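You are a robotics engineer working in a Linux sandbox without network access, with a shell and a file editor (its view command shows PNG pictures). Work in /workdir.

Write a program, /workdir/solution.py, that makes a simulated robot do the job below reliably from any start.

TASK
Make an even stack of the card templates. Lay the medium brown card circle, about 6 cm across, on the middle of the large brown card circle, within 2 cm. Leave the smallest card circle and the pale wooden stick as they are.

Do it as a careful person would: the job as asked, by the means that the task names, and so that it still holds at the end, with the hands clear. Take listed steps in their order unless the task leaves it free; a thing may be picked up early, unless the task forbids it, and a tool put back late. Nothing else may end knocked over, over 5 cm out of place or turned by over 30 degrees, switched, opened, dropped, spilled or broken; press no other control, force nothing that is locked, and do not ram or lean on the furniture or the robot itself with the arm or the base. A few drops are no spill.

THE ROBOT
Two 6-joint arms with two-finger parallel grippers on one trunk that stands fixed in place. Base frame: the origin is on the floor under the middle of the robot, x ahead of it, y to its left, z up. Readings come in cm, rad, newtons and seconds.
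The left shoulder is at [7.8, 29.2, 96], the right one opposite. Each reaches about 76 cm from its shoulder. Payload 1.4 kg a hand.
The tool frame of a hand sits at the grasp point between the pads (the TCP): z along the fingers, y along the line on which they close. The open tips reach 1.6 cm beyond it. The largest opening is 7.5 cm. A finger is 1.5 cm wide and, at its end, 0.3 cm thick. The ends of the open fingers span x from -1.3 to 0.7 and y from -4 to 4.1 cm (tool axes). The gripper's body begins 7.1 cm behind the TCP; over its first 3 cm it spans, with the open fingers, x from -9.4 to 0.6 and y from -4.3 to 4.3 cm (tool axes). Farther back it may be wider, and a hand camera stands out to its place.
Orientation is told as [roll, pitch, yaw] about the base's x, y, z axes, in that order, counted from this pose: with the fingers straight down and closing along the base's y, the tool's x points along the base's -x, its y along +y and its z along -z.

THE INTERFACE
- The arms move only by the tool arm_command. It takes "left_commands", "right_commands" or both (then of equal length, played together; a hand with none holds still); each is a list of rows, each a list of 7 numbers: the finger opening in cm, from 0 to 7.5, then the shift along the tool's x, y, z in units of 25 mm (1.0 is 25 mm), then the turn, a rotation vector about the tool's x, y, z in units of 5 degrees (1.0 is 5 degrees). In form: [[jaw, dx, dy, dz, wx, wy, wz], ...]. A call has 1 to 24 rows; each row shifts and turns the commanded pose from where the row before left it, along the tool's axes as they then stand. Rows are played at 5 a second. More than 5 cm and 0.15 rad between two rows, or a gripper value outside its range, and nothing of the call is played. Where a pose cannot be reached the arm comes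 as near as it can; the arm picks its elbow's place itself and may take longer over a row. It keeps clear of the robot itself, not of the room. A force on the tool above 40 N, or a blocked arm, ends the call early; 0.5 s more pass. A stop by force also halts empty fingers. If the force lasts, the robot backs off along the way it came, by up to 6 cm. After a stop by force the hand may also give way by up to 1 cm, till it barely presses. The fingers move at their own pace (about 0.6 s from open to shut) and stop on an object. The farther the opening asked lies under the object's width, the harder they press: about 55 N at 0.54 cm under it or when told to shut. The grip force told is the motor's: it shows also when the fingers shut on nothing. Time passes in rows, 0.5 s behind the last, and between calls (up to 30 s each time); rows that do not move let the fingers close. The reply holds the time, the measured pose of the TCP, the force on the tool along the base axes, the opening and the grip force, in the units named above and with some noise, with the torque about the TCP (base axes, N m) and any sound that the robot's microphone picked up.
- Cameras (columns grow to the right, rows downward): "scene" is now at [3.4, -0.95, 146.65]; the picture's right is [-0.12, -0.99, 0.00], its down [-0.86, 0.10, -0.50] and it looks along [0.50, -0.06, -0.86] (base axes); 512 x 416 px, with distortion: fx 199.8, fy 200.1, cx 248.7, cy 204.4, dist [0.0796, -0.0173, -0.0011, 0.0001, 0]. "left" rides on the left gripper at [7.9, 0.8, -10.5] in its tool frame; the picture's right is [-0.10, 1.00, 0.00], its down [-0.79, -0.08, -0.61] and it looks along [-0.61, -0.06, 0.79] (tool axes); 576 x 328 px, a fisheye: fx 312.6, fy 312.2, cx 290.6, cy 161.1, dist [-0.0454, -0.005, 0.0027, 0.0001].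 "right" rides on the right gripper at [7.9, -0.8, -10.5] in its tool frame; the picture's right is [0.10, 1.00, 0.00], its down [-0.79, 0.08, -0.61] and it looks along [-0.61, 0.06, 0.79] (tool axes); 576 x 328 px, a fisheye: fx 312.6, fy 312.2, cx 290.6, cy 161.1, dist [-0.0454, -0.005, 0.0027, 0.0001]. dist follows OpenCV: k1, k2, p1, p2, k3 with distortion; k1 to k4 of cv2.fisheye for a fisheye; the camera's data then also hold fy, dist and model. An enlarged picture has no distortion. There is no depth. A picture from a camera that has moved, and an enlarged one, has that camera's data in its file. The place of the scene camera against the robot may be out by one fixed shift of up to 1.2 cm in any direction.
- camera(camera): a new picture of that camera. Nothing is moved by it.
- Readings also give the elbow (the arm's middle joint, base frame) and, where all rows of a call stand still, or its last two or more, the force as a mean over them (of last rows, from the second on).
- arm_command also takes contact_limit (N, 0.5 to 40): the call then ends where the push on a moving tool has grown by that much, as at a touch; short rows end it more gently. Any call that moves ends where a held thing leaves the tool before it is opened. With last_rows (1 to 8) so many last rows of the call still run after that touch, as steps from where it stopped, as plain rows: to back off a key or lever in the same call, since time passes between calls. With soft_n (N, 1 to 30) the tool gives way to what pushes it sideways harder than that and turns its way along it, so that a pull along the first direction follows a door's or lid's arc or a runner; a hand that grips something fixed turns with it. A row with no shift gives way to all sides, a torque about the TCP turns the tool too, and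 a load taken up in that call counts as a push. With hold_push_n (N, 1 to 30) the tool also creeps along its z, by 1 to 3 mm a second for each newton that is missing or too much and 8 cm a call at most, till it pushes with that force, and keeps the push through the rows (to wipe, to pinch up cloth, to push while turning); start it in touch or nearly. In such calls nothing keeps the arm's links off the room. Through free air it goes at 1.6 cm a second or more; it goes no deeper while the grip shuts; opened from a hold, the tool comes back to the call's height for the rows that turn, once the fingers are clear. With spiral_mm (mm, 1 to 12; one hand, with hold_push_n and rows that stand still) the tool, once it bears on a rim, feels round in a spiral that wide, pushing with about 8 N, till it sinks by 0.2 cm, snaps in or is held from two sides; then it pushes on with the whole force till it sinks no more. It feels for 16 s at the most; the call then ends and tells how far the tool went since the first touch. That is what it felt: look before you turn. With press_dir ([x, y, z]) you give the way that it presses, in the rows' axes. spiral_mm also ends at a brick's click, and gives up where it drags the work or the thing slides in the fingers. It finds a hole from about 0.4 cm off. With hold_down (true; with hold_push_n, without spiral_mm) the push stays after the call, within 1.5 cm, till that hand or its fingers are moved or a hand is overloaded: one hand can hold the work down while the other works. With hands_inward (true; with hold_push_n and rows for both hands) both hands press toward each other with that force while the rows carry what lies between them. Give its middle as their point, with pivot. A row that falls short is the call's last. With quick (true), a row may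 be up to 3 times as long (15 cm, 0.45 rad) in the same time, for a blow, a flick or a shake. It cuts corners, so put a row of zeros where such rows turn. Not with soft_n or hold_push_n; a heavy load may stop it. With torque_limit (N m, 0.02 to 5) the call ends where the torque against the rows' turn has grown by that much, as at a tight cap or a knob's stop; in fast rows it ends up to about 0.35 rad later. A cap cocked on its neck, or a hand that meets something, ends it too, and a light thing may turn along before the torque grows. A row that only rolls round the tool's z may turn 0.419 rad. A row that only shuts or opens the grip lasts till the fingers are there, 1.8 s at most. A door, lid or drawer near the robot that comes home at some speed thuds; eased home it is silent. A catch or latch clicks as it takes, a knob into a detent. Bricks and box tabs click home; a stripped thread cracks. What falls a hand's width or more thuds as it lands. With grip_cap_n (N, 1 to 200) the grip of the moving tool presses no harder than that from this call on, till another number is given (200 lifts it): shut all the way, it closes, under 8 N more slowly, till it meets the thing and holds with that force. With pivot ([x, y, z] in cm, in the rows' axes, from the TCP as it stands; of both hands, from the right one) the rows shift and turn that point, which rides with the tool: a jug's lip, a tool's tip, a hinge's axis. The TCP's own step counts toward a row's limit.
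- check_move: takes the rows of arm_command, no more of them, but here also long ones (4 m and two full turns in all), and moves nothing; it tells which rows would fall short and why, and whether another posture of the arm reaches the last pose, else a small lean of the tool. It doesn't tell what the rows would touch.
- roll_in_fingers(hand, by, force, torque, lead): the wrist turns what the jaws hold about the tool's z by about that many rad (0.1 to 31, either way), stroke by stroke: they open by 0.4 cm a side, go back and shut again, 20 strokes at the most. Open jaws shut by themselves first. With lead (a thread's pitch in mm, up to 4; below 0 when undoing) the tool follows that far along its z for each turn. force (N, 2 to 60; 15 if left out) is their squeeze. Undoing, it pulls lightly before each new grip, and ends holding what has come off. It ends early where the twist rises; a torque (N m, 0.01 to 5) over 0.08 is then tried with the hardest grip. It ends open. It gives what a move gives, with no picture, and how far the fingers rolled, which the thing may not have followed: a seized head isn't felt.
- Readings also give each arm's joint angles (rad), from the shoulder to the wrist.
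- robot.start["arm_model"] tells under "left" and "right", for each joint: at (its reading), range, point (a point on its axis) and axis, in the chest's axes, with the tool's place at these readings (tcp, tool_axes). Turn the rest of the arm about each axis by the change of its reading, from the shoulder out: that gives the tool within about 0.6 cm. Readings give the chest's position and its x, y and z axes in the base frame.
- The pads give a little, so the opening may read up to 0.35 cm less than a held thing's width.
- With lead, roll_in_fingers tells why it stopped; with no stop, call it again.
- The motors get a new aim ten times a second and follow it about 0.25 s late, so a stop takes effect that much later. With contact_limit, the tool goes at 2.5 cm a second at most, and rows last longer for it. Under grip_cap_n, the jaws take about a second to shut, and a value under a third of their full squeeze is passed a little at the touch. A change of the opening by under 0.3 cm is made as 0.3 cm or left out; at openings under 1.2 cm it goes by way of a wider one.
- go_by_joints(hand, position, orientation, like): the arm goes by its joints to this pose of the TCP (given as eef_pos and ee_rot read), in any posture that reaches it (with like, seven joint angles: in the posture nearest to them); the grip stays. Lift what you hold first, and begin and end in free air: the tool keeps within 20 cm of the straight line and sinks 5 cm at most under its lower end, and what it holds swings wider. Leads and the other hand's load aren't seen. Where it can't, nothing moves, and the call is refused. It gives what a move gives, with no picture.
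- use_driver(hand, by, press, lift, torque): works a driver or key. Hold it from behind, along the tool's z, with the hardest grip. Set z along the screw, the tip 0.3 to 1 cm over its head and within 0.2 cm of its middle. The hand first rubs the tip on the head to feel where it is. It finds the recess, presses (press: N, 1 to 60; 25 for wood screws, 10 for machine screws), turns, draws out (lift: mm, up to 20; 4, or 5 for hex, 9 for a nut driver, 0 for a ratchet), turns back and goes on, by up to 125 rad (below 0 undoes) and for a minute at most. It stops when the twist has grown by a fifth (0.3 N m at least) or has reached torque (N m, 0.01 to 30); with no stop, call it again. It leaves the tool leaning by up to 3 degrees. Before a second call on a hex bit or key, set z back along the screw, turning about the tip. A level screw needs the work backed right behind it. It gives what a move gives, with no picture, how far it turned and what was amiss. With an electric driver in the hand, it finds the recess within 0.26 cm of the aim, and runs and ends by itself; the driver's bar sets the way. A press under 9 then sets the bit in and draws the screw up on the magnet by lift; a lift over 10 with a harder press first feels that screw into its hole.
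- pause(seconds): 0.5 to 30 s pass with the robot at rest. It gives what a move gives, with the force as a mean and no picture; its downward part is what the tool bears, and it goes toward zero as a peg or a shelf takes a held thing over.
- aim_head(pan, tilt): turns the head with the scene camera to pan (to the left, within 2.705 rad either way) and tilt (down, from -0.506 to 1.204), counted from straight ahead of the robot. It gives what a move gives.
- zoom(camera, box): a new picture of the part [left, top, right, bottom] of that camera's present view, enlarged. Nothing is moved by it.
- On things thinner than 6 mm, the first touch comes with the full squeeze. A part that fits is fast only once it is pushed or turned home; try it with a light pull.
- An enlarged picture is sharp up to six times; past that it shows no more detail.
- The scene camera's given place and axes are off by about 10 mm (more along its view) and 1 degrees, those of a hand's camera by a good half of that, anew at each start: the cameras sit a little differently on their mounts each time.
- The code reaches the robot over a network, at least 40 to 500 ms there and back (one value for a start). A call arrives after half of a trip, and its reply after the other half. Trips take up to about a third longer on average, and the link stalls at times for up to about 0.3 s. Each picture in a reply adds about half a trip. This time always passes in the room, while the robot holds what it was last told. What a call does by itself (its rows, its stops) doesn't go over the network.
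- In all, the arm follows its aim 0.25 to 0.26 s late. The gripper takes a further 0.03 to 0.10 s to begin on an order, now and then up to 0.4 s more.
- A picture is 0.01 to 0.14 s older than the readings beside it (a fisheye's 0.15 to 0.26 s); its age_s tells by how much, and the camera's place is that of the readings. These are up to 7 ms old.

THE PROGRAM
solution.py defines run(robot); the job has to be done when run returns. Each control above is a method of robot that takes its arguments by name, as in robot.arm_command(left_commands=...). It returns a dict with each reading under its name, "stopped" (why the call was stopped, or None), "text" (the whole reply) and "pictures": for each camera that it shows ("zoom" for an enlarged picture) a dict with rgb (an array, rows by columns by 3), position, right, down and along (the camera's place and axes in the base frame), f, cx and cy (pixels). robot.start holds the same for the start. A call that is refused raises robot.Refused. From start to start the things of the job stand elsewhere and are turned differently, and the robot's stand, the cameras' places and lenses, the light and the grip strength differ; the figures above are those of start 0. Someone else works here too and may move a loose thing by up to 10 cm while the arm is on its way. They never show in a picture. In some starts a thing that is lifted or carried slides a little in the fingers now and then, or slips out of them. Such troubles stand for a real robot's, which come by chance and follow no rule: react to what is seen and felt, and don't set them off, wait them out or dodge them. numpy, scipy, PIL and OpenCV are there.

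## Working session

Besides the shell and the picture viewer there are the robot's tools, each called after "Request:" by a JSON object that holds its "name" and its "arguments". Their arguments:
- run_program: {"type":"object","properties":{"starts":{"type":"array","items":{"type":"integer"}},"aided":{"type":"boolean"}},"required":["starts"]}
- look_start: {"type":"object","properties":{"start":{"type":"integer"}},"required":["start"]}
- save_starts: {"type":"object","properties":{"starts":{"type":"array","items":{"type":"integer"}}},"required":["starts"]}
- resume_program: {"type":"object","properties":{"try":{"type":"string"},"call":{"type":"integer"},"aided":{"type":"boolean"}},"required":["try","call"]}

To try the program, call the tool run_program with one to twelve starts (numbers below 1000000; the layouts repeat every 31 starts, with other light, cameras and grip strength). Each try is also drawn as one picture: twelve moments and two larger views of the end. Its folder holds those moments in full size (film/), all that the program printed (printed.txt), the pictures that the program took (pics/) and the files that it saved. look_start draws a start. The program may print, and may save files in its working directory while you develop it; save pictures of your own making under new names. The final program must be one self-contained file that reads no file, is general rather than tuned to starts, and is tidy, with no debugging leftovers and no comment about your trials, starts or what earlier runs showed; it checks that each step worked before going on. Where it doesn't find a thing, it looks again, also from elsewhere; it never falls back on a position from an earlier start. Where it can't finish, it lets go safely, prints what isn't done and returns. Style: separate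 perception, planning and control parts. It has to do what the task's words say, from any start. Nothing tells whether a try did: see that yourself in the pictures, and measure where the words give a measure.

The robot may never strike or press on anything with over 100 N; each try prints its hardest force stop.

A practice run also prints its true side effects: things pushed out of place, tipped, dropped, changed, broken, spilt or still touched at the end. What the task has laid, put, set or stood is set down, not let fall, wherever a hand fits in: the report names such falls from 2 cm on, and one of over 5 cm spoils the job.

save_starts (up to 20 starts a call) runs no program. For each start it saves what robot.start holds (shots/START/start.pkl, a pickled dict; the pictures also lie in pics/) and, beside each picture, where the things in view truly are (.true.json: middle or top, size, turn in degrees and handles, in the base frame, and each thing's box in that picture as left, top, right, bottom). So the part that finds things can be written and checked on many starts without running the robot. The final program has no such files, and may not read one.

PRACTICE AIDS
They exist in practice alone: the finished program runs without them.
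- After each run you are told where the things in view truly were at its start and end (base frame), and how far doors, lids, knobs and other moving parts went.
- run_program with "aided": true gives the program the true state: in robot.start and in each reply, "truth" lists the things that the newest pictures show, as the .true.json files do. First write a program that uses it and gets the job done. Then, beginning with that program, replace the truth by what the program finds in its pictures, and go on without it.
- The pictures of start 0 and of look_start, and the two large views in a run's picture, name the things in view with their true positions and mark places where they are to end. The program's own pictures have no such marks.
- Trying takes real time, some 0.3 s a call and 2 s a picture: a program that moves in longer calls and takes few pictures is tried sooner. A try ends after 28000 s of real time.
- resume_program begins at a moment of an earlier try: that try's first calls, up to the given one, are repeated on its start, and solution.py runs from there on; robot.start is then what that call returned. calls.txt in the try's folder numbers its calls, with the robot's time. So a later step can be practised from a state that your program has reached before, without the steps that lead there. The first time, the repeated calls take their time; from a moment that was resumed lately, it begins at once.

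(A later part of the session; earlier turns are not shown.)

Request:
{"name": "run_program", "arguments": {"starts": [1024,2051,3078,4105,5132,6159,7186,8213,9240,10267]}}

```text
start 1024: the program ran to its end; ended at 89 s after 79 calls; force stops 0; side effects: none; picture: runs/045_start1024/film.png
truly, at the start (base frame, cm): medium card circle middle [45.5, -5.7, 75.3], its own corners [[43.3, -3.5, 75.3], [43.3, -7.8, 75.3], [47.6, -7.8, 75.3], [47.7, -3.5, 75.3]], 100% lying open; large card circle middle [33.0, -15.0, 75.3], its own corners [[27.3, -9.3, 75.3], [27.3, -20.7, 75.3], [38.7, -20.7, 75.3], [38.7, -9.3, 75.3]], 100% lying open; wooden stuffing stick middle [54.2, -9.8, 75.9], turned 89.0 degrees; small card circle middle [49.6, -11.1, 75.3], its own corners [[48.2, -9.7, 75.3], [48.2, -12.5, 75.3], [50.9, -12.5, 75.3], [50.9, -9.7, 75.3]], 100% lying open; metal ruler middle [36.1, -28.3, 75.1], turned 14.0 degrees; lilac felt sheet middle [31.4, 6.4, 75.4], its own corners [[21.8, 17.4, 75.3], [19.7, -4.2, 75.1], [40.6, -6.7, 75.4], [39.8, 19.8, 75.4]], 100% lying open; pink felt circle middle [30.0, -37.5, 75.1], its own corners [[27.9, -35.4, 75.1], [27.9, -39.6, 75.1], [32.1, -39.6, 75.1], [32.1, -35.4, 75.1]], 100% lying open; small white felt dot middle [36.5, -38.5, 75.1], its own corners [[35.1, -37.1, 75.1], [35.1, -39.9, 75.1], [37.9, -39.9, 75.1], [37.9, -37.1, 75.1]], 100% lying open; cutting mat middle [39.6, 0.6, 75.1], turned -90.0 degrees; pink felt sheet middle [32.2, 17.8, 75.4], its own corners [[20.7, 26.0, 75.1], [19.6, 12.8, 75.1], [39.0, 5.4, 75.5], [42.0, 32.1, 75.2]], 100% lying open; pink felt circle middle [22.8, -38.0, 75.1], its own corners [[20.7, -35.9, 75.1], [20.7, -40.1, 75.1], [24.9, -40.1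, 75.1], [24.9, -35.9, 75.1]], 100% lying open; short pencil middle [44.5, 4.5, 75.7], turned -78.0 degrees; lilac felt circle middle [30.0, -44.5, 75.1], its own corners [[27.9, -42.4, 75.1], [27.9, -46.6, 75.1], [32.1, -46.6, 75.1], [32.1, -42.4, 75.1]], 100% lying open; doll bonnet middle [51.0, -42.4, 75.8], its own corners [[45.6, -36.6, 75.1], [45.6, -48.4, 75.1], [56.4, -48.4, 75.1], [56.4, -36.6, 75.1]], 94% lying open; light felt leaf middle [36.5, -47.1, 75.1], its own corners [[35.1, -44.5, 75.1], [35.8, -48.4, 75.1], [37.8, -49.5, 75.1], [37.2, -45.6, 75.1]], 100% lying open; lilac felt circle middle [22.8, -45.0, 75.1], its own corners [[20.7, -42.9, 75.1], [20.7, -47.1, 75.1], [24.9, -47.1, 75.1], [24.9, -42.9, 75.1]], 100% lying open
truly, at the end (base frame, cm): medium card circle middle [32.8, -14.9, 75.4], its own corners [[30.5, -12.8, 75.4], [30.7, -17.1, 75.4], [35.0, -16.9, 75.4], [34.8, -12.6, 75.4]], 100% lying open; large card circle middle [32.7, -14.9, 75.3], its own corners [[26.9, -9.3, 75.3], [27.0, -20.7, 75.3], [38.5, -20.6, 75.3], [38.3, -9.1, 75.3]], 100% lying open; wooden stuffing stick middle [54.2, -9.8, 75.9], turned 89.0 degrees; small card circle middle [49.5, -11.1, 75.3], its own corners [[48.2, -9.8, 75.3], [48.2, -12.5, 75.3], [50.9, -12.5, 75.3], [50.9, -9.8, 75.3]], 100% lying open; pink felt circle middle [30.0, -37.5, 75.1], its own corners [[27.9, -35.4, 75.1], [27.9, -39.6, 75.1], [32.1, -39.6, 75.1], [32.1, -35.4, 75.1]], 100% lying open; pink felt circle middle [22.8, -38.0, 75.1], its own corners [[20.7, -35.9, 75.1], [20.7, -40.1, 75.1], [24.9, -40.1, 75.1], [24.9, -35.9, 75.1]], 100% lying open; metal ruler middle [36.1, -28.3, 75.1], turned 14.0 degrees; blue felt offcut middle [37.1, 36.1, 75.1], its own corners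 [[27.6, 31.6, 75.1], [25.5, 26.8, 75.1], [43.6, 28.7, 75.1], [44.7, 54.1, 75.1]], 100% lying open; small white felt dot middle [36.5, -38.5, 75.1], its own corners [[35.1, -37.1, 75.1], [35.1, -39.9, 75.1], [37.9, -39.9, 75.1], [37.9, -37.1, 75.1]], 100% lying open; lilac felt circle middle [30.0, -44.5, 75.1], its own corners [[27.9, -42.4, 75.1], [27.9, -46.6, 75.1], [32.1, -46.6, 75.1], [32.1, -42.4, 75.1]], 100% lying open; doll ear middle [49.5, 49.0, 97.3], turned to 1.1 degrees (shut -60.0, open 60.0); lilac felt circle middle [22.8, -45.0, 75.1], its own corners [[20.7, -42.9, 75.1], [20.7, -47.1, 75.1], [24.9, -47.1, 75.1], [24.9, -42.9, 75.1]], 100% lying open; pink felt sheet middle [32.2, 17.8, 75.4], its own corners [[20.7, 26.0, 75.1], [19.6, 12.8, 75.1], [39.0, 5.4, 75.5], [42.0, 32.1, 75.2]], 100% lying open; rolled felt strip middle [35.7, 46.9, 76.3], its own corners [[37.3, 46.2, 77.4], [36.4, 45.6, 75.2], [34.5, 48.0, 75.4], [35.3, 48.6, 77.5]], 30% lying open; near doll arm middle [46.5, 44.5, 81.7], turned to 0.0 degrees (shut -40.0, open 170.0); doll leg middle [47.4, 29.6, 77.1], turned to -0.0 degrees (shut -12.0, open 85.0)
truly, parts that move: doll ear turns from -60 (shut) to 60 (open) degrees: 0.1 at the start, 0.1 to 1.1 on the way, 1.1 at the end; near doll arm turns from -40 (shut) to 170 (open) degrees: 0 at the start, 0 to 0 on the way, 0 at the end; doll leg turns from -12 (shut) to 85 (open) degrees: -0 at the start, -0 to -0 on the way, -0 at the end; compass leg turns from 8 (shut) to 90 (open) degrees: 48.1 at the start, 48.1 to 48.1 on the way, 48.1 at the end
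The medium card lies 0.1 cm from the middle of the large one.

start 2051: the program ran to its end; ended at 85 s after 82 calls; force stops 0; side effects: none; picture: runs/045_start2051/film.png
truly, at the start (base frame, cm): medium card circle middle [45.5, -0.7, 75.3], its own corners [[43.3, 1.5, 75.3], [43.3, -2.8, 75.3], [47.7, -2.8, 75.3], [47.7, 1.5, 75.3]], 100% lying open; large card circle middle [33.0, -10.0, 75.3], its own corners [[27.3, -4.3, 75.3], [27.3, -15.7, 75.3], [38.7, -15.7, 75.3], [38.7, -4.3, 75.3]], 100% lying open; wooden stuffing stick middle [50.2, -12.8, 75.9], turned 165.0 degrees; small card circle middle [49.6, -6.1, 75.3], its own corners [[48.2, -4.7, 75.3], [48.2, -7.5, 75.3], [50.9, -7.5, 75.3], [50.9, -4.7, 75.3]], 100% lying open; metal ruler middle [36.1, -23.3, 75.1], turned 14.0 degrees; lilac felt sheet middle [31.4, 11.4, 75.4], its own corners [[21.8, 22.4, 75.3], [19.7, 0.8, 75.1], [40.6, -1.7, 75.4], [39.8, 24.8, 75.4]], 100% lying open; pink felt sheet middle [32.2, 22.8, 75.4], its own corners [[20.7, 31.0, 75.1], [19.6, 17.8, 75.1], [39.0, 10.4, 75.5], [42.0, 37.1, 75.2]], 100% lying open; small white felt dot middle [36.5, -33.5, 75.1], its own corners [[35.1, -32.1, 75.1], [35.1, -34.9, 75.1], [37.9, -34.9, 75.1], [37.9, -32.1, 75.1]], 100% lying open; pink felt circle middle [30.0, -32.5, 75.1], its own corners [[27.9, -30.4, 75.1], [27.9, -34.6, 75.1], [32.1, -34.6, 75.1], [32.1, -30.4, 75.1]], 100% lying open; cutting mat middle [39.6, 5.6, 75.1], turned -90.0 degrees; short pencil middle [44.5, 9.5, 75.7], turned -78.0 degrees; pink felt circle middle [22.8, -33.0, 75.1], its own corners [[20.7, -30.9, 75.1], [20.7, -35.1, 75.1], [24.9, -35.1, 75.1], [24.9, -30.9, 75.1]], 100% lying open; lilac felt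 circle middle [30.0, -39.5, 75.1], its own corners [[27.9, -37.4, 75.1], [27.9, -41.6, 75.1], [32.1, -41.6, 75.1], [32.1, -37.4, 75.1]], 100% lying open; purple felt offcut middle [50.6, 17.2, 75.5], its own corners [[47.3, 27.8, 75.4], [45.4, 7.1, 75.4], [57.5, 3.7, 75.4], [50.2, 30.2, 75.3]], 100% lying open; doll bonnet middle [51.0, -37.4, 75.8], its own corners [[45.6, -31.6, 75.1], [45.6, -43.4, 75.1], [56.4, -43.4, 75.1], [56.4, -31.6, 75.1]], 94% lying open; light felt leaf middle [36.5, -42.1, 75.1], its own corners [[35.1, -39.5, 75.1], [35.8, -43.4, 75.1], [37.8, -44.5, 75.1], [37.2, -40.6, 75.1]], 100% lying open
truly, at the end (base frame, cm): medium card circle middle [32.8, -9.6, 75.4], its own corners [[30.1, -8.2, 75.4], [31.4, -12.3, 75.4], [35.6, -11.0, 75.4], [34.2, -6.9, 75.4]], 100% lying open; large card circle middle [32.7, -9.9, 75.3], its own corners [[26.9, -4.3, 75.3], [27.1, -15.7, 75.3], [38.5, -15.6, 75.3], [38.4, -4.1, 75.3]], 100% lying open; wooden stuffing stick middle [50.2, -12.8, 75.9], turned 165.0 degrees; small card circle middle [49.5, -6.1, 75.3], its own corners [[48.2, -4.8, 75.3], [48.2, -7.5, 75.3], [50.9, -7.5, 75.3], [50.9, -4.8, 75.3]], 100% lying open; pink felt circle middle [30.0, -32.5, 75.1], its own corners [[27.9, -30.4, 75.1], [27.9, -34.6, 75.1], [32.1, -34.6, 75.1], [32.1, -30.4, 75.1]], 100% lying open; pink felt circle middle [22.8, -33.0, 75.1], its own corners [[20.7, -30.9, 75.1], [20.7, -35.1, 75.1], [24.9, -35.1, 75.1], [24.9, -30.9, 75.1]], 100% lying open; lilac felt circle middle [30.0, -39.5, 75.1], its own corners [[27.9, -37.4, 75.1], [27.9, -41.6, 75.1], [32.1, -41.6, 75.1], [32.1, -37.4, 75.1]], 100% lying open; lilac felt circle middle [22.8, -40.0, 75.1], its own corners [[20.7, -37.9, 75.1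], [20.7, -42.1, 75.1], [24.9, -42.1, 75.1], [24.9, -37.9, 75.1]], 100% lying open; small white felt dot middle [36.5, -33.5, 75.1], its own corners [[35.1, -32.1, 75.1], [35.1, -34.9, 75.1], [37.9, -34.9, 75.1], [37.9, -32.1, 75.1]], 100% lying open; pink felt sheet middle [32.2, 22.8, 75.4], its own corners [[20.7, 31.0, 75.1], [19.6, 17.8, 75.1], [39.0, 10.4, 75.5], [42.0, 37.1, 75.2]], 100% lying open; metal ruler middle [36.1, -23.3, 75.1], turned 14.0 degrees; blue felt offcut middle [37.1, 41.1, 75.1], its own corners [[27.7, 36.6, 75.1], [25.5, 31.8, 75.1], [43.6, 33.7, 75.1], [44.7, 59.1, 75.1]], 100% lying open; light felt leaf middle [36.5, -42.1, 75.1], its own corners [[35.1, -39.5, 75.1], [35.8, -43.4, 75.1], [37.8, -44.5, 75.1], [37.2, -40.6, 75.1]], 100% lying open; small purple felt dot middle [22.0, -46.0, 75.1], its own corners [[20.6, -44.6, 75.1], [20.6, -47.4, 75.1], [23.4, -47.4, 75.1], [23.4, -44.6, 75.1]], 100% lying open; coral felt flower middle [28.8, -46.8, 75.1], its own corners [[27.1, -44.5, 75.1], [26.0, -47.7, 75.1], [31.5, -47.7, 75.1], [30.5, -44.5, 75.1]], 100% lying open; doll leg middle [47.4, 34.6, 77.1], turned to -0.0 degrees (shut -12.0, open 85.0)
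truly, parts that move: doll leg turns from -12 (shut) to 85 (open) degrees: -0 at the start, -0 to -0 on the way, -0 at the end; compass leg turns from 8 (shut) to 90 (open) degrees: 48.1 at the start, 48.1 to 48.1 on the way, 48.1 at the end
The medium card lies 0.3 cm from the middle of the large one.

start 3078: the program ran to its end; ended at 91 s after 87 calls; force stops 0; side effects: none; picture: runs/045_start3078/film.png
truly, at the start (base frame, cm): medium card circle middle [50.5, 4.3, 75.3], its own corners [[48.3, 6.5, 75.3], [48.3, 2.2, 75.3], [52.7, 2.2, 75.3], [52.7, 6.5, 75.3]], 100% lying open; large card circle middle [38.0, -5.0, 75.3], its own corners [[32.3, 0.7, 75.3], [32.3, -10.7, 75.3], [43.7, -10.7, 75.3], [43.7, 0.7, 75.3]], 100% lying open; wooden stuffing stick middle [53.2, -9.1, 75.9], turned 168.0 degrees; small card circle middle [54.6, -1.1, 75.3], its own corners [[53.2, 0.3, 75.3], [53.2, -2.5, 75.3], [55.9, -2.5, 75.3], [55.9, 0.3, 75.3]], 100% lying open; pink felt sheet middle [37.2, 27.8, 75.4], its own corners [[25.7, 36.0, 75.1], [24.6, 22.8, 75.1], [44.0, 15.4, 75.5], [47.0, 42.1, 75.2]], 100% lying open; lilac felt sheet middle [36.4, 16.4, 75.4], its own corners [[26.8, 27.4, 75.3], [24.7, 5.8, 75.1], [45.6, 3.3, 75.4], [44.8, 29.8, 75.4]], 100% lying open; metal ruler middle [41.1, -18.3, 75.1], turned 14.0 degrees; short pencil middle [49.5, 14.5, 75.7], turned -78.0 degrees; cutting mat middle [44.6, 10.6, 75.1], turned -90.0 degrees; pink felt circle middle [35.0, -27.5, 75.1], its own corners [[32.9, -25.4, 75.1], [32.9, -29.6, 75.1], [37.1, -29.6, 75.1], [37.1, -25.4, 75.1]], 100% lying open; pink felt circle middle [27.8, -28.0, 75.1], its own corners [[25.7, -25.9, 75.1], [25.7, -30.1, 75.1], [29.9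, -30.1, 75.1], [29.9, -25.9, 75.1]], 100% lying open; small white felt dot middle [41.5, -28.5, 75.1], its own corners [[40.1, -27.1, 75.1], [40.1, -29.9, 75.1], [42.9, -29.9, 75.1], [42.9, -27.1, 75.1]], 100% lying open; purple felt offcut middle [55.6, 22.2, 75.5], its own corners [[52.3, 32.8, 75.4], [50.4, 12.1, 75.4], [62.5, 8.7, 75.4], [55.2, 35.2, 75.3]], 100% lying open; doll leg middle [52.4, 39.6, 77.1], turned to -0.0 degrees (shut -12.0, open 85.0); lilac felt circle middle [35.0, -34.5, 75.1], its own corners [[32.9, -32.4, 75.1], [32.9, -36.6, 75.1], [37.1, -36.6, 75.1], [37.1, -32.4, 75.1]], 100% lying open; blue felt offcut middle [42.1, 46.1, 75.1], its own corners [[32.7, 41.6, 75.1], [30.5, 36.8, 75.1], [48.6, 38.7, 75.1], [49.7, 64.1, 75.1]], 100% lying open
truly, at the end (base frame, cm): medium card circle middle [37.8, -4.9, 75.4], its own corners [[35.5, -2.9, 75.4], [35.9, -7.2, 75.4], [40.2, -6.9, 75.4], [39.8, -2.6, 75.4]], 100% lying open; large card circle middle [38.0, -4.9, 75.3], its own corners [[32.2, 0.8, 75.3], [32.3, -10.7, 75.3], [43.7, -10.6, 75.3], [43.7, 0.8, 75.3]], 100% lying open; wooden stuffing stick middle [53.2, -9.1, 75.9], turned 168.0 degrees; small card circle middle [54.6, -1.1, 75.3], its own corners [[53.2, 0.2, 75.3], [53.2, -2.5, 75.3], [55.9, -2.5, 75.3], [55.9, 0.2, 75.3]], 100% lying open; lilac felt circle middle [27.8, -35.0, 75.1], its own corners [[25.7, -32.9, 75.1], [25.7, -37.1, 75.1], [29.9, -37.1, 75.1], [29.9, -32.9, 75.1]], 100% lying open; pink felt circle middle [27.8, -28.0, 75.1], its own corners [[25.7, -25.9, 75.1], [25.7, -30.1, 75.1], [29.9, -30.1, 75.1], [29.9, -25.9, 75.1]], 100% lying open; lilac felt circle middle [35.0, -34.5, 75.1], its own corners [[32.9, -32.4, 75.1], [32.9, -36.6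, 75.1], [37.1, -36.6, 75.1], [37.1, -32.4, 75.1]], 100% lying open; small purple felt dot middle [27.0, -41.0, 75.1], its own corners [[25.6, -39.6, 75.1], [25.6, -42.4, 75.1], [28.4, -42.4, 75.1], [28.4, -39.6, 75.1]], 100% lying open; pink felt circle middle [35.0, -27.5, 75.1], its own corners [[32.9, -25.4, 75.1], [32.9, -29.6, 75.1], [37.1, -29.6, 75.1], [37.1, -25.4, 75.1]], 100% lying open; pink felt sheet middle [37.2, 27.8, 75.4], its own corners [[25.7, 36.0, 75.1], [24.6, 22.8, 75.1], [44.0, 15.4, 75.5], [47.0, 42.1, 75.2]], 100% lying open; coral felt flower middle [33.8, -41.8, 75.1], its own corners [[32.1, -39.5, 75.1], [31.0, -42.7, 75.1], [36.5, -42.7, 75.1], [35.5, -39.5, 75.1]], 100% lying open; small white felt dot middle [41.5, -28.5, 75.1], its own corners [[40.1, -27.1, 75.1], [40.1, -29.9, 75.1], [42.9, -29.9, 75.1], [42.9, -27.1, 75.1]], 100% lying open; pink felt flower middle [28.0, -47.0, 75.1], its own corners [[26.3, -44.7, 75.1], [25.2, -47.9, 75.1], [30.7, -47.9, 75.1], [29.7, -44.7, 75.1]], 100% lying open; light felt leaf middle [41.5, -37.1, 75.1], its own corners [[40.2, -34.6, 75.1], [40.8, -38.4, 75.1], [42.8, -39.5, 75.1], [42.2, -35.6, 75.1]], 100% lying open; glue gun switch middle [35.0, -58.0, 87.6], slid to 0.0 (shut 0.0, open 1.2); lilac felt sheet middle [36.4, 16.4, 75.4], its own corners [[26.8, 27.4, 75.3], [24.7, 5.8, 75.1], [45.6, 3.3, 75.4], [44.8, 29.8, 75.4]], 100% lying open
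truly, parts that move: doll leg turns from -12 (shut) to 85 (open) degrees: -0 at the start, -0 to -0 on the way, -0 at the end; glue gun trigger slides from 0 (shut) to 12 (open) mm: -0 at the start, -0 to -0 on the way, -0 at the end; compass leg turns from 8 (shut) to 90 (open) degrees: 48.1 at the start, 48.1 to 48.1 on the way, 48.1 at the end; glue gun switch slides from 0 (shut) to 12 (open) mm: 0 at the start, 0 to 0 on the way, 0 at the end
The medium card lies 0.0 cm from the middle of the large one.

start 4105: the program ran to its end; ended at 87 s after 84 calls; force stops 0; side effects: none; picture: runs/045_start4105/film.png
truly, at the start (base frame, cm): medium card circle middle [45.5, 4.3, 75.3], its own corners [[43.3, 6.5, 75.3], [43.3, 2.2, 75.3], [47.7, 2.2, 75.3], [47.7, 6.5, 75.3]], 100% lying open; large card circle middle [33.0, -5.0, 75.3], its own corners [[27.3, 0.7, 75.3], [27.3, -10.7, 75.3], [38.7, -10.7, 75.3], [38.7, 0.7, 75.3]], 100% lying open; wooden stuffing stick middle [54.0, -7.8, 75.9], turned 96.0 degrees; small card circle middle [49.6, -1.1, 75.3], its own corners [[48.2, 0.3, 75.3], [48.2, -2.5, 75.3], [50.9, -2.5, 75.3], [50.9, 0.3, 75.3]], 100% lying open; lilac felt sheet middle [31.4, 16.4, 75.4], its own corners [[21.8, 27.4, 75.3], [19.7, 5.8, 75.1], [40.6, 3.3, 75.4], [39.8, 29.8, 75.4]], 100% lying open; metal ruler middle [36.2, -18.2, 75.1], turned 14.0 degrees; pink felt sheet middle [32.2, 27.8, 75.4], its own corners [[20.7, 36.0, 75.1], [19.6, 22.8, 75.1], [39.0, 15.4, 75.5], [42.0, 42.1, 75.2]], 100% lying open; cutting mat middle [39.6, 10.6, 75.1], turned -90.0 degrees; short pencil middle [44.5, 14.5, 75.7], turned -78.0 degrees; pink felt circle middle [30.0, -27.5, 75.1], its own corners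 [[27.9, -25.4, 75.1], [27.9, -29.6, 75.1], [32.1, -29.6, 75.1], [32.1, -25.4, 75.1]], 100% lying open; small white felt dot middle [36.5, -28.5, 75.1], its own corners [[35.1, -27.1, 75.1], [35.1, -29.9, 75.1], [37.9, -29.9, 75.1], [37.9, -27.1, 75.1]], 100% lying open; pink felt circle middle [22.8, -28.0, 75.1], its own corners [[20.7, -25.9, 75.1], [20.7, -30.1, 75.1], [24.9, -30.1, 75.1], [24.9, -25.9, 75.1]], 100% lying open; purple felt offcut middle [50.6, 22.2, 75.5], its own corners [[47.3, 32.8, 75.4], [45.4, 12.1, 75.4], [57.5, 8.7, 75.4], [50.2, 35.2, 75.3]], 100% lying open; lilac felt circle middle [30.0, -34.5, 75.1], its own corners [[27.9, -32.4, 75.1], [27.9, -36.6, 75.1], [32.1, -36.6, 75.1], [32.1, -32.4, 75.1]], 100% lying open; lilac felt circle middle [22.8, -35.0, 75.1], its own corners [[20.7, -32.9, 75.1], [20.7, -37.1, 75.1], [24.9, -37.1, 75.1], [24.9, -32.9, 75.1]], 100% lying open; drawing compass middle [55.1, 24.9, 75.7], turned -90.0 degrees
truly, at the end (base frame, cm): medium card circle middle [32.9, -4.8, 75.4], its own corners [[30.3, -3.2, 75.4], [31.2, -7.4, 75.4], [35.4, -6.5, 75.4], [34.5, -2.2, 75.4]], 100% lying open; large card circle middle [32.8, -5.0, 75.3], its own corners [[27.1, 0.7, 75.3], [27.1, -10.7, 75.3], [38.5, -10.7, 75.3], [38.5, 0.7, 75.3]], 100% lying open; wooden stuffing stick middle [54.0, -7.9, 75.9], turned 95.0 degrees; small card circle middle [49.5, -1.1, 75.3], its own corners [[48.2, 0.3, 75.3], [48.2, -2.5, 75.3], [50.9, -2.5, 75.3], [50.9, 0.3, 75.3]], 100% lying open; lilac felt circle middle [30.0, -34.5, 75.1], its own corners [[27.9, -32.4, 75.1], [27.9, -36.6, 75.1], [32.1, -36.6, 75.1], [32.1, -32.4, 75.1]], 100% lying open; pink felt circle middle [30.0, -27.5, 75.1], its own corners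 [[27.9, -25.4, 75.1], [27.9, -29.6, 75.1], [32.1, -29.6, 75.1], [32.1, -25.4, 75.1]], 100% lying open; pink felt sheet middle [32.2, 27.8, 75.4], its own corners [[20.7, 36.0, 75.1], [19.6, 22.8, 75.1], [39.0, 15.4, 75.5], [42.0, 42.1, 75.2]], 100% lying open; lilac felt circle middle [22.8, -35.0, 75.1], its own corners [[20.7, -32.9, 75.1], [20.7, -37.1, 75.1], [24.9, -37.1, 75.1], [24.9, -32.9, 75.1]], 100% lying open; pink felt circle middle [22.8, -28.0, 75.1], its own corners [[20.7, -25.9, 75.1], [20.7, -30.1, 75.1], [24.9, -30.1, 75.1], [24.9, -25.9, 75.1]], 100% lying open; small white felt dot middle [36.5, -28.5, 75.1], its own corners [[35.1, -27.1, 75.1], [35.1, -29.9, 75.1], [37.9, -29.9, 75.1], [37.9, -27.1, 75.1]], 100% lying open; coral felt flower middle [28.8, -41.8, 75.1], its own corners [[27.1, -39.5, 75.1], [26.0, -42.7, 75.1], [31.6, -42.7, 75.1], [30.5, -39.5, 75.1]], 100% lying open; small purple felt dot middle [22.0, -41.0, 75.1], its own corners [[20.6, -39.6, 75.1], [20.6, -42.4, 75.1], [23.4, -42.4, 75.1], [23.4, -39.6, 75.1]], 100% lying open; light felt leaf middle [36.5, -37.0, 75.1], its own corners [[35.2, -34.5, 75.1], [35.8, -38.4, 75.1], [37.8, -39.5, 75.1], [37.2, -35.6, 75.1]], 100% lying open; glue gun switch middle [30.0, -58.0, 87.6], slid to 0.0 (shut 0.0, open 1.2); lilac felt sheet middle [31.4, 16.4, 75.4], its own corners [[21.8, 27.4, 75.3], [19.7, 5.8, 75.1], [40.6, 3.3, 75.4], [39.8, 29.8, 75.4]], 100% lying open; pink felt flower middle [23.0, -47.0, 75.1], its own corners [[21.3, -44.7, 75.1], [20.2, -47.9, 75.1], [25.8, -47.9, 75.1], [24.7, -44.7, 75.1]], 100% lying open
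truly, parts that move: doll leg turns from -12 (shut) to 85 (open) degrees: -0 at the start, -0 to -0 on the way, -0 at the end; glue gun switch slides from 0 (shut) to 12 (open) mm: 0 at the start, 0 to 0 on the way, 0 at the end; compass leg turns from 8 (shut) to 90 (open) degrees: 48.1 at the start, 48.1 to 48.1 on the way, 48.1 at the end
The medium card lies 0.2 cm from the middle of the large one.

start 5132: the program ran to its end; ended at 81 s after 81 calls; force stops 0; side effects: none; picture: runs/045_start5132/film.png
truly, at the start (base frame, cm): medium card circle middle [50.5, 4.3, 75.3], its own corners [[48.3, 6.5, 75.3], [48.3, 2.2, 75.3], [52.7, 2.2, 75.3], [52.7, 6.5, 75.3]], 100% lying open; large card circle middle [38.0, -5.0, 75.3], its own corners [[32.3, 0.7, 75.3], [32.3, -10.7, 75.3], [43.7, -10.7, 75.3], [43.7, 0.7, 75.3]], 100% lying open; wooden stuffing stick middle [54.9, -3.3, 75.9], turned 12.0 degrees; small card circle middle [54.6, -1.1, 75.3], its own corners [[53.2, 0.3, 75.3], [53.2, -2.5, 75.3], [55.9, -2.5, 75.3], [55.9, 0.3, 75.3]], 100% lying open; metal ruler middle [41.1, -18.3, 75.1], turned 14.0 degrees; lilac felt sheet middle [36.4, 16.4, 75.4], its own corners [[26.8, 27.4, 75.3], [24.7, 5.8, 75.1], [45.6, 3.3, 75.4], [44.8, 29.8, 75.4]], 100% lying open; cutting mat middle [44.6, 10.6, 75.1], turned -90.0 degrees; pink felt circle middle [35.0, -27.5, 75.1], its own corners [[32.9, -25.4, 75.1], [32.9, -29.6, 75.1], [37.1, -29.6, 75.1], [37.1, -25.4, 75.1]], 100% lying open; pink felt circle middle [27.8, -28.0, 75.1], its own corners [[25.7, -25.9, 75.1], [25.7, -30.1, 75.1], [29.9, -30.1, 75.1], [29.9, -25.9, 75.1]], 100% lying open; pink felt sheet middle [37.2, 27.8, 75.4], its own corners [[25.7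, 36.0, 75.1], [24.6, 22.8, 75.1], [44.0, 15.4, 75.5], [47.0, 42.1, 75.2]], 100% lying open; small white felt dot middle [41.5, -28.5, 75.1], its own corners [[40.1, -27.1, 75.1], [40.1, -29.9, 75.1], [42.9, -29.9, 75.1], [42.9, -27.1, 75.1]], 100% lying open; short pencil middle [49.5, 14.5, 75.7], turned -78.0 degrees; lilac felt circle middle [35.0, -34.5, 75.1], its own corners [[32.9, -32.4, 75.1], [32.9, -36.6, 75.1], [37.1, -36.6, 75.1], [37.1, -32.4, 75.1]], 100% lying open; lilac felt circle middle [27.8, -35.0, 75.1], its own corners [[25.7, -32.9, 75.1], [25.7, -37.1, 75.1], [29.9, -37.1, 75.1], [29.9, -32.9, 75.1]], 100% lying open; purple felt offcut middle [55.6, 22.2, 75.5], its own corners [[52.3, 32.8, 75.4], [50.4, 12.1, 75.4], [62.5, 8.7, 75.4], [55.2, 35.2, 75.3]], 100% lying open; light felt leaf middle [41.5, -37.1, 75.1], its own corners [[40.2, -34.6, 75.1], [40.8, -38.4, 75.1], [42.8, -39.5, 75.1], [42.2, -35.6, 75.1]], 100% lying open
truly, at the end (base frame, cm): medium card circle middle [37.8, -4.8, 75.4], its own corners [[35.5, -2.9, 75.4], [35.8, -7.2, 75.4], [40.1, -6.8, 75.4], [39.8, -2.5, 75.4]], 100% lying open; large card circle middle [37.9, -5.0, 75.3], its own corners [[32.1, 0.7, 75.3], [32.2, -10.7, 75.3], [43.6, -10.7, 75.3], [43.6, 0.7, 75.3]], 100% lying open; wooden stuffing stick middle [54.9, -3.3, 75.9], turned 12.0 degrees; small card circle middle [54.6, -1.1, 75.3], its own corners [[53.2, 0.3, 75.3], [53.2, -2.5, 75.3], [55.9, -2.5, 75.3], [55.9, 0.3, 75.3]], 100% lying open; lilac felt circle middle [27.8, -35.0, 75.1], its own corners [[25.7, -32.9, 75.1], [25.7, -37.1, 75.1], [29.9, -37.1, 75.1], [29.9, -32.9, 75.1]], 100% lying open; pink felt circle middle [27.8, -28.0, 75.1], its own corners [[25.7, -25.9,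 75.1], [25.7, -30.1, 75.1], [29.9, -30.1, 75.1], [29.9, -25.9, 75.1]], 100% lying open; lilac felt circle middle [35.0, -34.5, 75.1], its own corners [[32.9, -32.4, 75.1], [32.9, -36.6, 75.1], [37.1, -36.6, 75.1], [37.1, -32.4, 75.1]], 100% lying open; pink felt circle middle [35.0, -27.5, 75.1], its own corners [[32.9, -25.4, 75.1], [32.9, -29.6, 75.1], [37.1, -29.6, 75.1], [37.1, -25.4, 75.1]], 100% lying open; small purple felt dot middle [27.0, -41.0, 75.1], its own corners [[25.6, -39.6, 75.1], [25.6, -42.4, 75.1], [28.4, -42.4, 75.1], [28.4, -39.6, 75.1]], 100% lying open; pink felt sheet middle [37.2, 27.8, 75.4], its own corners [[25.7, 36.0, 75.1], [24.6, 22.8, 75.1], [44.0, 15.4, 75.5], [47.0, 42.1, 75.2]], 100% lying open; coral felt flower middle [33.8, -41.8, 75.1], its own corners [[32.1, -39.5, 75.1], [31.0, -42.7, 75.1], [36.5, -42.7, 75.1], [35.5, -39.5, 75.1]], 100% lying open; small white felt dot middle [41.5, -28.5, 75.1], its own corners [[40.1, -27.1, 75.1], [40.1, -29.9, 75.1], [42.9, -29.9, 75.1], [42.9, -27.1, 75.1]], 100% lying open; pink felt flower middle [28.0, -47.0, 75.1], its own corners [[26.3, -44.7, 75.1], [25.2, -47.9, 75.1], [30.7, -47.9, 75.1], [29.7, -44.7, 75.1]], 100% lying open; light felt leaf middle [41.5, -37.1, 75.1], its own corners [[40.2, -34.6, 75.1], [40.8, -38.4, 75.1], [42.8, -39.5, 75.1], [42.2, -35.6, 75.1]], 100% lying open; glue gun switch middle [35.0, -58.0, 87.6], slid to 0.0 (shut 0.0, open 1.2); lilac felt sheet middle [36.4, 16.4, 75.4], its own corners [[26.8, 27.4, 75.3], [24.7, 5.8, 75.1], [45.6, 3.2, 75.4], [44.8, 29.7, 75.4]], 100% lying open
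truly, parts that move: doll leg turns from -12 (shut) to 85 (open) degrees: -0 at the start, -0 to -0 on the way, -0 at the end; glue gun trigger slides from 0 (shut) to 12 (open) mm: -0 at the start, -0 to -0 on the way, -0 at the end; glue gun switch slides from 0 (shut) to 12 (open) mm: 0 at the start, 0 to 0 on the way, 0 at the end; compass leg turns from 8 (shut) to 90 (open) degrees: 48.1 at the start, 48.1 to 48.1 on the way, 48.1 at the end
The medium card lies 0.2 cm from the middle of the large one.

start 6159: the program ran to its end; ended at 96 s after 88 calls; force stops 0; side effects: none; picture: runs/045_start6159/film.png
truly, at the start (base frame, cm): medium card circle middle [45.5, -5.7, 75.3], its own corners [[43.3, -3.5, 75.3], [43.3, -7.8, 75.3], [47.6, -7.8, 75.3], [47.7, -3.5, 75.3]], 100% lying open; large card circle middle [33.0, -15.0, 75.3], its own corners [[27.3, -9.3, 75.3], [27.3, -20.7, 75.3], [38.7, -20.7, 75.3], [38.7, -9.3, 75.3]], 100% lying open; wooden stuffing stick middle [51.5, -14.4, 75.9], turned 138.0 degrees; small card circle middle [49.6, -11.1, 75.3], its own corners [[48.2, -9.7, 75.3], [48.2, -12.5, 75.3], [50.9, -12.5, 75.3], [50.9, -9.7, 75.3]], 100% lying open; lilac felt sheet middle [31.4, 6.4, 75.4], its own corners [[21.8, 17.4, 75.3], [19.7, -4.2, 75.1], [40.6, -6.7, 75.4], [39.8, 19.8, 75.4]], 100% lying open; pink felt sheet middle [32.2, 17.8, 75.4], its own corners [[20.7, 26.0, 75.1], [19.6, 12.8, 75.1], [39.0, 5.4, 75.5], [42.0, 32.1, 75.2]], 100% lying open; cutting mat middle [39.6, 0.6, 75.1], turned -90.0 degrees; metal ruler middle [36.1, -28.3, 75.1], turned 14.0 degrees; short pencil middle [44.5, 4.5, 75.7], turned -78.0 degrees; pink felt circle middle [30.0, -37.5, 75.1], its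 own corners [[27.9, -35.4, 75.1], [27.9, -39.6, 75.1], [32.1, -39.6, 75.1], [32.1, -35.4, 75.1]], 100% lying open; pink felt circle middle [22.8, -38.0, 75.1], its own corners [[20.7, -35.9, 75.1], [20.7, -40.1, 75.1], [24.9, -40.1, 75.1], [24.9, -35.9, 75.1]], 100% lying open; purple felt offcut middle [50.6, 12.2, 75.5], its own corners [[47.3, 22.8, 75.4], [45.4, 2.1, 75.4], [57.5, -1.3, 75.4], [50.2, 25.2, 75.3]], 100% lying open; small white felt dot middle [36.5, -38.5, 75.1], its own corners [[35.1, -37.1, 75.1], [35.1, -39.9, 75.1], [37.9, -39.9, 75.1], [37.9, -37.1, 75.1]], 100% lying open; doll leg middle [47.4, 29.6, 77.1], turned to -0.0 degrees (shut -12.0, open 85.0); drawing compass middle [55.1, 14.9, 75.7], turned -90.0 degrees; blue felt offcut middle [37.1, 36.1, 75.1], its own corners [[27.6, 31.6, 75.1], [25.5, 26.8, 75.1], [43.6, 28.7, 75.1], [44.7, 54.1, 75.1]], 100% lying open
truly, at the end (base frame, cm): medium card circle middle [32.8, -14.8, 75.4], its own corners [[30.4, -13.0, 75.4], [31.0, -17.2, 75.4], [35.3, -16.6, 75.4], [34.6, -12.3, 75.4]], 100% lying open; large card circle middle [32.8, -14.9, 75.3], its own corners [[27.1, -9.2, 75.3], [27.1, -20.7, 75.3], [38.5, -20.7, 75.3], [38.5, -9.2, 75.3]], 100% lying open; wooden stuffing stick middle [51.5, -14.4, 75.9], turned 138.0 degrees; small card circle middle [49.6, -11.1, 75.3], its own corners [[48.2, -9.7, 75.3], [48.2, -12.5, 75.3], [50.9, -12.5, 75.3], [50.9, -9.7, 75.3]], 100% lying open; pink felt circle middle [30.0, -37.5, 75.1], its own corners [[27.9, -35.4, 75.1], [27.9, -39.6, 75.1], [32.1, -39.6, 75.1], [32.1, -35.4, 75.1]], 100% lying open; pink felt circle middle [22.8, -38.0, 75.1], its own corners [[20.7, -35.9, 75.1], [20.7, -40.1, 75.1], [24.9, -40.1, 75.1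], [24.9, -35.9, 75.1]], 100% lying open; metal ruler middle [36.1, -28.3, 75.1], turned 14.0 degrees; blue felt offcut middle [37.1, 36.1, 75.1], its own corners [[27.6, 31.6, 75.1], [25.5, 26.8, 75.1], [43.6, 28.7, 75.1], [44.7, 54.1, 75.1]], 100% lying open; small white felt dot middle [36.5, -38.5, 75.1], its own corners [[35.1, -37.1, 75.1], [35.1, -39.9, 75.1], [37.9, -39.9, 75.1], [37.9, -37.1, 75.1]], 100% lying open; lilac felt circle middle [30.0, -44.5, 75.1], its own corners [[27.9, -42.4, 75.1], [27.9, -46.6, 75.1], [32.1, -46.6, 75.1], [32.1, -42.4, 75.1]], 100% lying open; doll ear middle [49.5, 49.0, 97.3], turned to 1.0 degrees (shut -60.0, open 60.0); pink felt sheet middle [32.2, 17.8, 75.4], its own corners [[20.7, 26.0, 75.1], [19.6, 12.8, 75.1], [39.0, 5.4, 75.5], [42.0, 32.1, 75.2]], 100% lying open; lilac felt circle middle [22.8, -45.0, 75.1], its own corners [[20.7, -42.9, 75.1], [20.7, -47.1, 75.1], [24.9, -47.1, 75.1], [24.9, -42.9, 75.1]], 100% lying open; rolled felt strip middle [35.7, 46.9, 76.3], its own corners [[37.3, 46.2, 77.4], [36.4, 45.6, 75.2], [34.5, 48.0, 75.4], [35.3, 48.6, 77.5]], 30% lying open; near doll arm middle [46.5, 44.5, 81.7], turned to 0.0 degrees (shut -40.0, open 170.0); doll leg middle [47.4, 29.6, 77.1], turned to -0.0 degrees (shut -12.0, open 85.0)
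truly, parts that move: doll leg turns from -12 (shut) to 85 (open) degrees: -0 at the start, -0 to -0 on the way, -0 at the end; doll ear turns from -60 (shut) to 60 (open) degrees: 0.1 at the start, 0.1 to 0.1 on the way, 0.1 at the end; near doll arm turns from -40 (shut) to 170 (open) degrees: 0 at the start, 0 to 0 on the way, 0 at the end; doll ear turns from -60 (shut) to 60 (open) degrees: 0.1 at the start, 0.1 to 0.1 on the way, 0.1 at the end; doll ear turns from -60 (shut) to 60 (open) degrees: 0.1 at the start, 0.1 to 1 on the way, 1 at the end; compass leg turns from 8 (shut) to 90 (open) degrees: 48.1 at the start, 48.1 to 48.1 on the way, 48.1 at the end
The medium card lies 0.1 cm from the middle of the large one.

start 7186: the program ran to its end; ended at 108 s after 95 calls; force stops 0; side effects: none; picture: runs/045_start7186/film.png
truly, at the start (base frame, cm): medium card circle middle [45.5, 9.3, 75.3], its own corners [[43.3, 11.5, 75.3], [43.3, 7.2, 75.3], [47.7, 7.2, 75.3], [47.7, 11.5, 75.3]], 100% lying open; large card circle middle [33.0, 0.0, 75.3], its own corners [[27.3, 5.7, 75.3], [27.3, -5.7, 75.3], [38.7, -5.7, 75.3], [38.7, 5.7, 75.3]], 100% lying open; wooden stuffing stick middle [49.2, -2.0, 75.9], turned 127.0 degrees; small card circle middle [49.6, 3.9, 75.3], its own corners [[48.2, 5.3, 75.3], [48.2, 2.5, 75.3], [50.9, 2.5, 75.3], [50.9, 5.3, 75.3]], 100% lying open; lilac felt sheet middle [31.4, 21.4, 75.4], its own corners [[21.8, 32.4, 75.3], [19.7, 10.8, 75.1], [40.6, 8.3, 75.4], [39.8, 34.8, 75.4]], 100% lying open; cutting mat middle [39.6, 15.6, 75.1], turned -90.0 degrees; short pencil middle [44.5, 19.5, 75.7], turned -78.0 degrees; pink felt sheet middle [32.2, 32.8, 75.4], its own corners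 [[20.7, 41.0, 75.1], [19.6, 27.8, 75.1], [39.0, 20.4, 75.5], [42.0, 47.1, 75.2]], 100% lying open; purple felt offcut middle [50.6, 27.2, 75.5], its own corners [[47.3, 37.8, 75.4], [45.4, 17.1, 75.4], [57.5, 13.7, 75.4], [50.2, 40.2, 75.3]], 100% lying open; metal ruler middle [36.2, -13.2, 75.1], turned 14.0 degrees; drawing compass middle [55.1, 29.9, 75.7], turned -90.0 degrees; pink felt circle middle [30.0, -22.5, 75.1], its own corners [[27.9, -20.4, 75.1], [27.9, -24.6, 75.1], [32.1, -24.6, 75.1], [32.1, -20.4, 75.1]], 100% lying open; pink felt circle middle [22.8, -23.0, 75.1], its own corners [[20.7, -20.9, 75.1], [20.7, -25.1, 75.1], [24.9, -25.1, 75.1], [24.9, -20.9, 75.1]], 100% lying open; doll leg middle [47.4, 44.6, 77.1], turned to -0.0 degrees (shut -12.0, open 85.0); small white felt dot middle [36.5, -23.5, 75.1], its own corners [[35.1, -22.1, 75.1], [35.1, -24.9, 75.1], [37.9, -24.9, 75.1], [37.9, -22.1, 75.1]], 100% lying open; lilac felt circle middle [30.0, -29.5, 75.1], its own corners [[27.9, -27.4, 75.1], [27.9, -31.6, 75.1], [32.1, -31.6, 75.1], [32.1, -27.4, 75.1]], 100% lying open
truly, at the end (base frame, cm): medium card circle middle [32.7, 0.2, 75.4], its own corners [[30.5, 2.2, 75.4], [30.6, -2.1, 75.4], [34.9, -1.9, 75.4], [34.8, 2.4, 75.4]], 100% lying open; large card circle middle [32.8, 0.0, 75.3], its own corners [[27.1, 5.7, 75.3], [27.1, -5.8, 75.3], [38.5, -5.8, 75.3], [38.5, 5.7, 75.3]], 100% lying open; wooden stuffing stick middle [49.1, -2.0, 75.9], turned 127.0 degrees; small card circle middle [49.5, 3.9, 75.3], its own corners [[48.2, 5.3, 75.3], [48.2, 2.5, 75.3], [50.9, 2.5, 75.3], [50.9, 5.3, 75.3]], 100% lying open; glue gun switch middle [30.0, -53.0, 87.6], slid to 0.0 (shut 0.0, open 1.2); lilac felt circle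 middle [30.0, -29.5, 75.1], its own corners [[27.9, -27.4, 75.1], [27.9, -31.6, 75.1], [32.1, -31.6, 75.1], [32.1, -27.4, 75.1]], 100% lying open; lilac felt circle middle [22.8, -30.0, 75.1], its own corners [[20.7, -27.9, 75.1], [20.7, -32.1, 75.1], [24.9, -32.1, 75.1], [24.9, -27.9, 75.1]], 100% lying open; pink felt sheet middle [32.2, 32.8, 75.4], its own corners [[20.7, 41.0, 75.1], [19.6, 27.8, 75.1], [39.0, 20.4, 75.5], [42.0, 47.1, 75.2]], 100% lying open; coral felt flower middle [28.8, -36.8, 75.1], its own corners [[27.1, -34.5, 75.1], [26.0, -37.7, 75.1], [31.6, -37.7, 75.1], [30.5, -34.5, 75.1]], 100% lying open; small purple felt dot middle [22.0, -36.0, 75.1], its own corners [[20.6, -34.6, 75.1], [20.6, -37.4, 75.1], [23.4, -37.4, 75.1], [23.4, -34.6, 75.1]], 100% lying open; light felt leaf middle [36.5, -32.0, 75.1], its own corners [[35.2, -29.5, 75.1], [35.8, -33.4, 75.1], [37.8, -34.5, 75.1], [37.2, -30.6, 75.1]], 100% lying open; glue gun trigger middle [30.0, -51.2, 82.1], slid to -0.0 (shut 0.0, open 1.2); pink felt circle middle [30.0, -22.5, 75.1], its own corners [[27.9, -20.4, 75.1], [27.9, -24.6, 75.1], [32.1, -24.6, 75.1], [32.1, -20.4, 75.1]], 100% lying open; pink felt circle middle [22.8, -23.0, 75.1], its own corners [[20.7, -20.9, 75.1], [20.7, -25.1, 75.1], [24.9, -25.1, 75.1], [24.9, -20.9, 75.1]], 100% lying open; pink felt flower middle [23.0, -42.0, 75.1], its own corners [[21.3, -39.7, 75.1], [20.2, -42.9, 75.1], [25.8, -42.9, 75.1], [24.7, -39.7, 75.1]], 100% lying open; lilac felt sheet middle [31.4, 21.4, 75.4], its own corners [[21.8, 32.4, 75.3], [19.7, 10.8, 75.1], [40.6, 8.3, 75.4], [39.8, 34.8, 75.4]], 100% lying open
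truly, parts that move: doll leg turns from -12 (shut) to 85 (open) degrees: -0 at the start, -0 to -0 on the way, -0 at the end; glue gun switch slides from 0 (shut) to 12 (open) mm: 0 at the start, 0 to 0 on the way, 0 at the end; glue gun trigger slides from 0 (shut) to 12 (open) mm: -0 at the start, -0 to -0 on the way, -0 at the end; compass leg turns from 8 (shut) to 90 (open) degrees: 48.1 at the start, 48.1 to 48.1 on the way, 48.1 at the end
The medium card lies 0.2 cm from the middle of the large one.

start 8213: the program ran to its end; ended at 96 s after 83 calls; force stops 0; side effects: none; picture: runs/045_start8213/film.png
truly, at the start (base frame, cm): medium card circle middle [45.5, -5.7, 75.3], its own corners [[43.3, -3.5, 75.3], [43.3, -7.8, 75.3], [47.6, -7.8, 75.3], [47.7, -3.5, 75.3]], 100% lying open; large card circle middle [33.0, -15.0, 75.3], its own corners [[27.3, -9.3, 75.3], [27.3, -20.7, 75.3], [38.7, -20.7, 75.3], [38.7, -9.3, 75.3]], 100% lying open; wooden stuffing stick middle [54.6, -17.6, 75.9], turned 99.0 degrees; small card circle middle [49.6, -11.1, 75.3], its own corners [[48.2, -9.7, 75.3], [48.2, -12.5, 75.3], [50.9, -12.5, 75.3], [50.9, -9.7, 75.3]], 100% lying open; lilac felt sheet middle [31.4, 6.4, 75.4], its own corners [[21.8, 17.4, 75.3], [19.7, -4.2, 75.1], [40.6, -6.7, 75.4], [39.8, 19.8, 75.4]], 100% lying open; pink felt sheet middle [32.2, 17.8, 75.4], its own corners [[20.7, 26.0, 75.1], [19.6, 12.8, 75.1], [39.0, 5.4, 75.5], [42.0, 32.1, 75.2]], 100% lying open; cutting mat middle [39.6, 0.6, 75.1], turned -90.0 degrees; short pencil middle [44.5, 4.5, 75.7], turned -78.0 degrees; metal ruler middle [36.1, -28.3, 75.1], turned 14.0 degrees; purple felt offcut middle [50.6, 12.2, 75.5], its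 own corners [[47.3, 22.8, 75.4], [45.4, 2.1, 75.4], [57.5, -1.3, 75.4], [50.2, 25.2, 75.3]], 100% lying open; drawing compass middle [55.1, 14.9, 75.7], turned -90.0 degrees; doll leg middle [47.4, 29.6, 77.1], turned to -0.0 degrees (shut -12.0, open 85.0); pink felt circle middle [30.0, -37.5, 75.1], its own corners [[27.9, -35.4, 75.1], [27.9, -39.6, 75.1], [32.1, -39.6, 75.1], [32.1, -35.4, 75.1]], 100% lying open; small white felt dot middle [36.5, -38.5, 75.1], its own corners [[35.1, -37.1, 75.1], [35.1, -39.9, 75.1], [37.9, -39.9, 75.1], [37.9, -37.1, 75.1]], 100% lying open; blue felt offcut middle [37.1, 36.1, 75.1], its own corners [[27.6, 31.6, 75.1], [25.5, 26.8, 75.1], [43.6, 28.7, 75.1], [44.7, 54.1, 75.1]], 100% lying open; pink felt circle middle [22.8, -38.0, 75.1], its own corners [[20.7, -35.9, 75.1], [20.7, -40.1, 75.1], [24.9, -40.1, 75.1], [24.9, -35.9, 75.1]], 100% lying open
truly, at the end (base frame, cm): medium card circle middle [32.7, -14.9, 75.4], its own corners [[30.5, -12.9, 75.4], [30.7, -17.2, 75.4], [35.0, -17.0, 75.4], [34.8, -12.7, 75.4]], 100% lying open; large card circle middle [32.8, -15.1, 75.3], its own corners [[27.0, -9.3, 75.3], [27.0, -20.8, 75.3], [38.5, -20.8, 75.3], [38.5, -9.4, 75.3]], 100% lying open; wooden stuffing stick middle [54.6, -17.6, 75.9], turned 99.0 degrees; small card circle middle [49.5, -11.1, 75.3], its own corners [[48.2, -9.8, 75.3], [48.2, -12.5, 75.3], [50.9, -12.5, 75.3], [50.9, -9.8, 75.3]], 100% lying open; pink felt circle middle [30.0, -37.5, 75.1], its own corners [[27.9, -35.4, 75.1], [27.9, -39.6, 75.1], [32.1, -39.6, 75.1], [32.1, -35.4, 75.1]], 100% lying open; pink felt circle middle [22.8, -38.0, 75.1], its own corners [[20.7, -35.9, 75.1], [20.7, -40.1, 75.1], [24.9, -40.1, 75.1],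 [24.9, -35.9, 75.1]], 100% lying open; metal ruler middle [36.1, -28.3, 75.1], turned 14.0 degrees; blue felt offcut middle [37.1, 36.1, 75.1], its own corners [[27.6, 31.6, 75.1], [25.5, 26.8, 75.1], [43.6, 28.7, 75.1], [44.7, 54.1, 75.1]], 100% lying open; small white felt dot middle [36.5, -38.5, 75.1], its own corners [[35.1, -37.1, 75.1], [35.1, -39.9, 75.1], [37.9, -39.9, 75.1], [37.9, -37.1, 75.1]], 100% lying open; lilac felt circle middle [30.0, -44.5, 75.1], its own corners [[27.9, -42.4, 75.1], [27.9, -46.6, 75.1], [32.1, -46.6, 75.1], [32.1, -42.4, 75.1]], 100% lying open; doll ear middle [49.5, 49.0, 97.3], turned to 1.1 degrees (shut -60.0, open 60.0); lilac felt circle middle [22.8, -45.0, 75.1], its own corners [[20.7, -42.9, 75.1], [20.7, -47.1, 75.1], [24.9, -47.1, 75.1], [24.9, -42.9, 75.1]], 100% lying open; pink felt sheet middle [32.2, 17.8, 75.4], its own corners [[20.7, 26.0, 75.1], [19.6, 12.8, 75.1], [39.0, 5.4, 75.5], [42.0, 32.1, 75.2]], 100% lying open; rolled felt strip middle [35.7, 46.9, 76.3], its own corners [[37.3, 46.2, 77.4], [36.4, 45.6, 75.2], [34.5, 48.0, 75.4], [35.3, 48.6, 77.5]], 30% lying open; near doll arm middle [46.5, 44.5, 81.7], turned to 0.0 degrees (shut -40.0, open 170.0); doll leg middle [47.4, 29.6, 77.1], turned to -0.0 degrees (shut -12.0, open 85.0)
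truly, parts that move: doll leg turns from -12 (shut) to 85 (open) degrees: -0 at the start, -0 to -0 on the way, -0 at the end; doll ear turns from -60 (shut) to 60 (open) degrees: 0.1 at the start, 0.1 to 1.1 on the way, 1.1 at the end; near doll arm turns from -40 (shut) to 170 (open) degrees: 0 at the start, 0 to 0 on the way, 0 at the end; compass leg turns from 8 (shut) to 90 (open) degrees: 48.1 at the start, 48.1 to 48.1 on the way, 48.1 at the end
The medium card lies 0.1 cm from the middle of the large one.

start 9240: the program ran to its end; ended at 132 s after 131 calls; force stops 0; side effects: none; picture: runs/045_start9240/film.png
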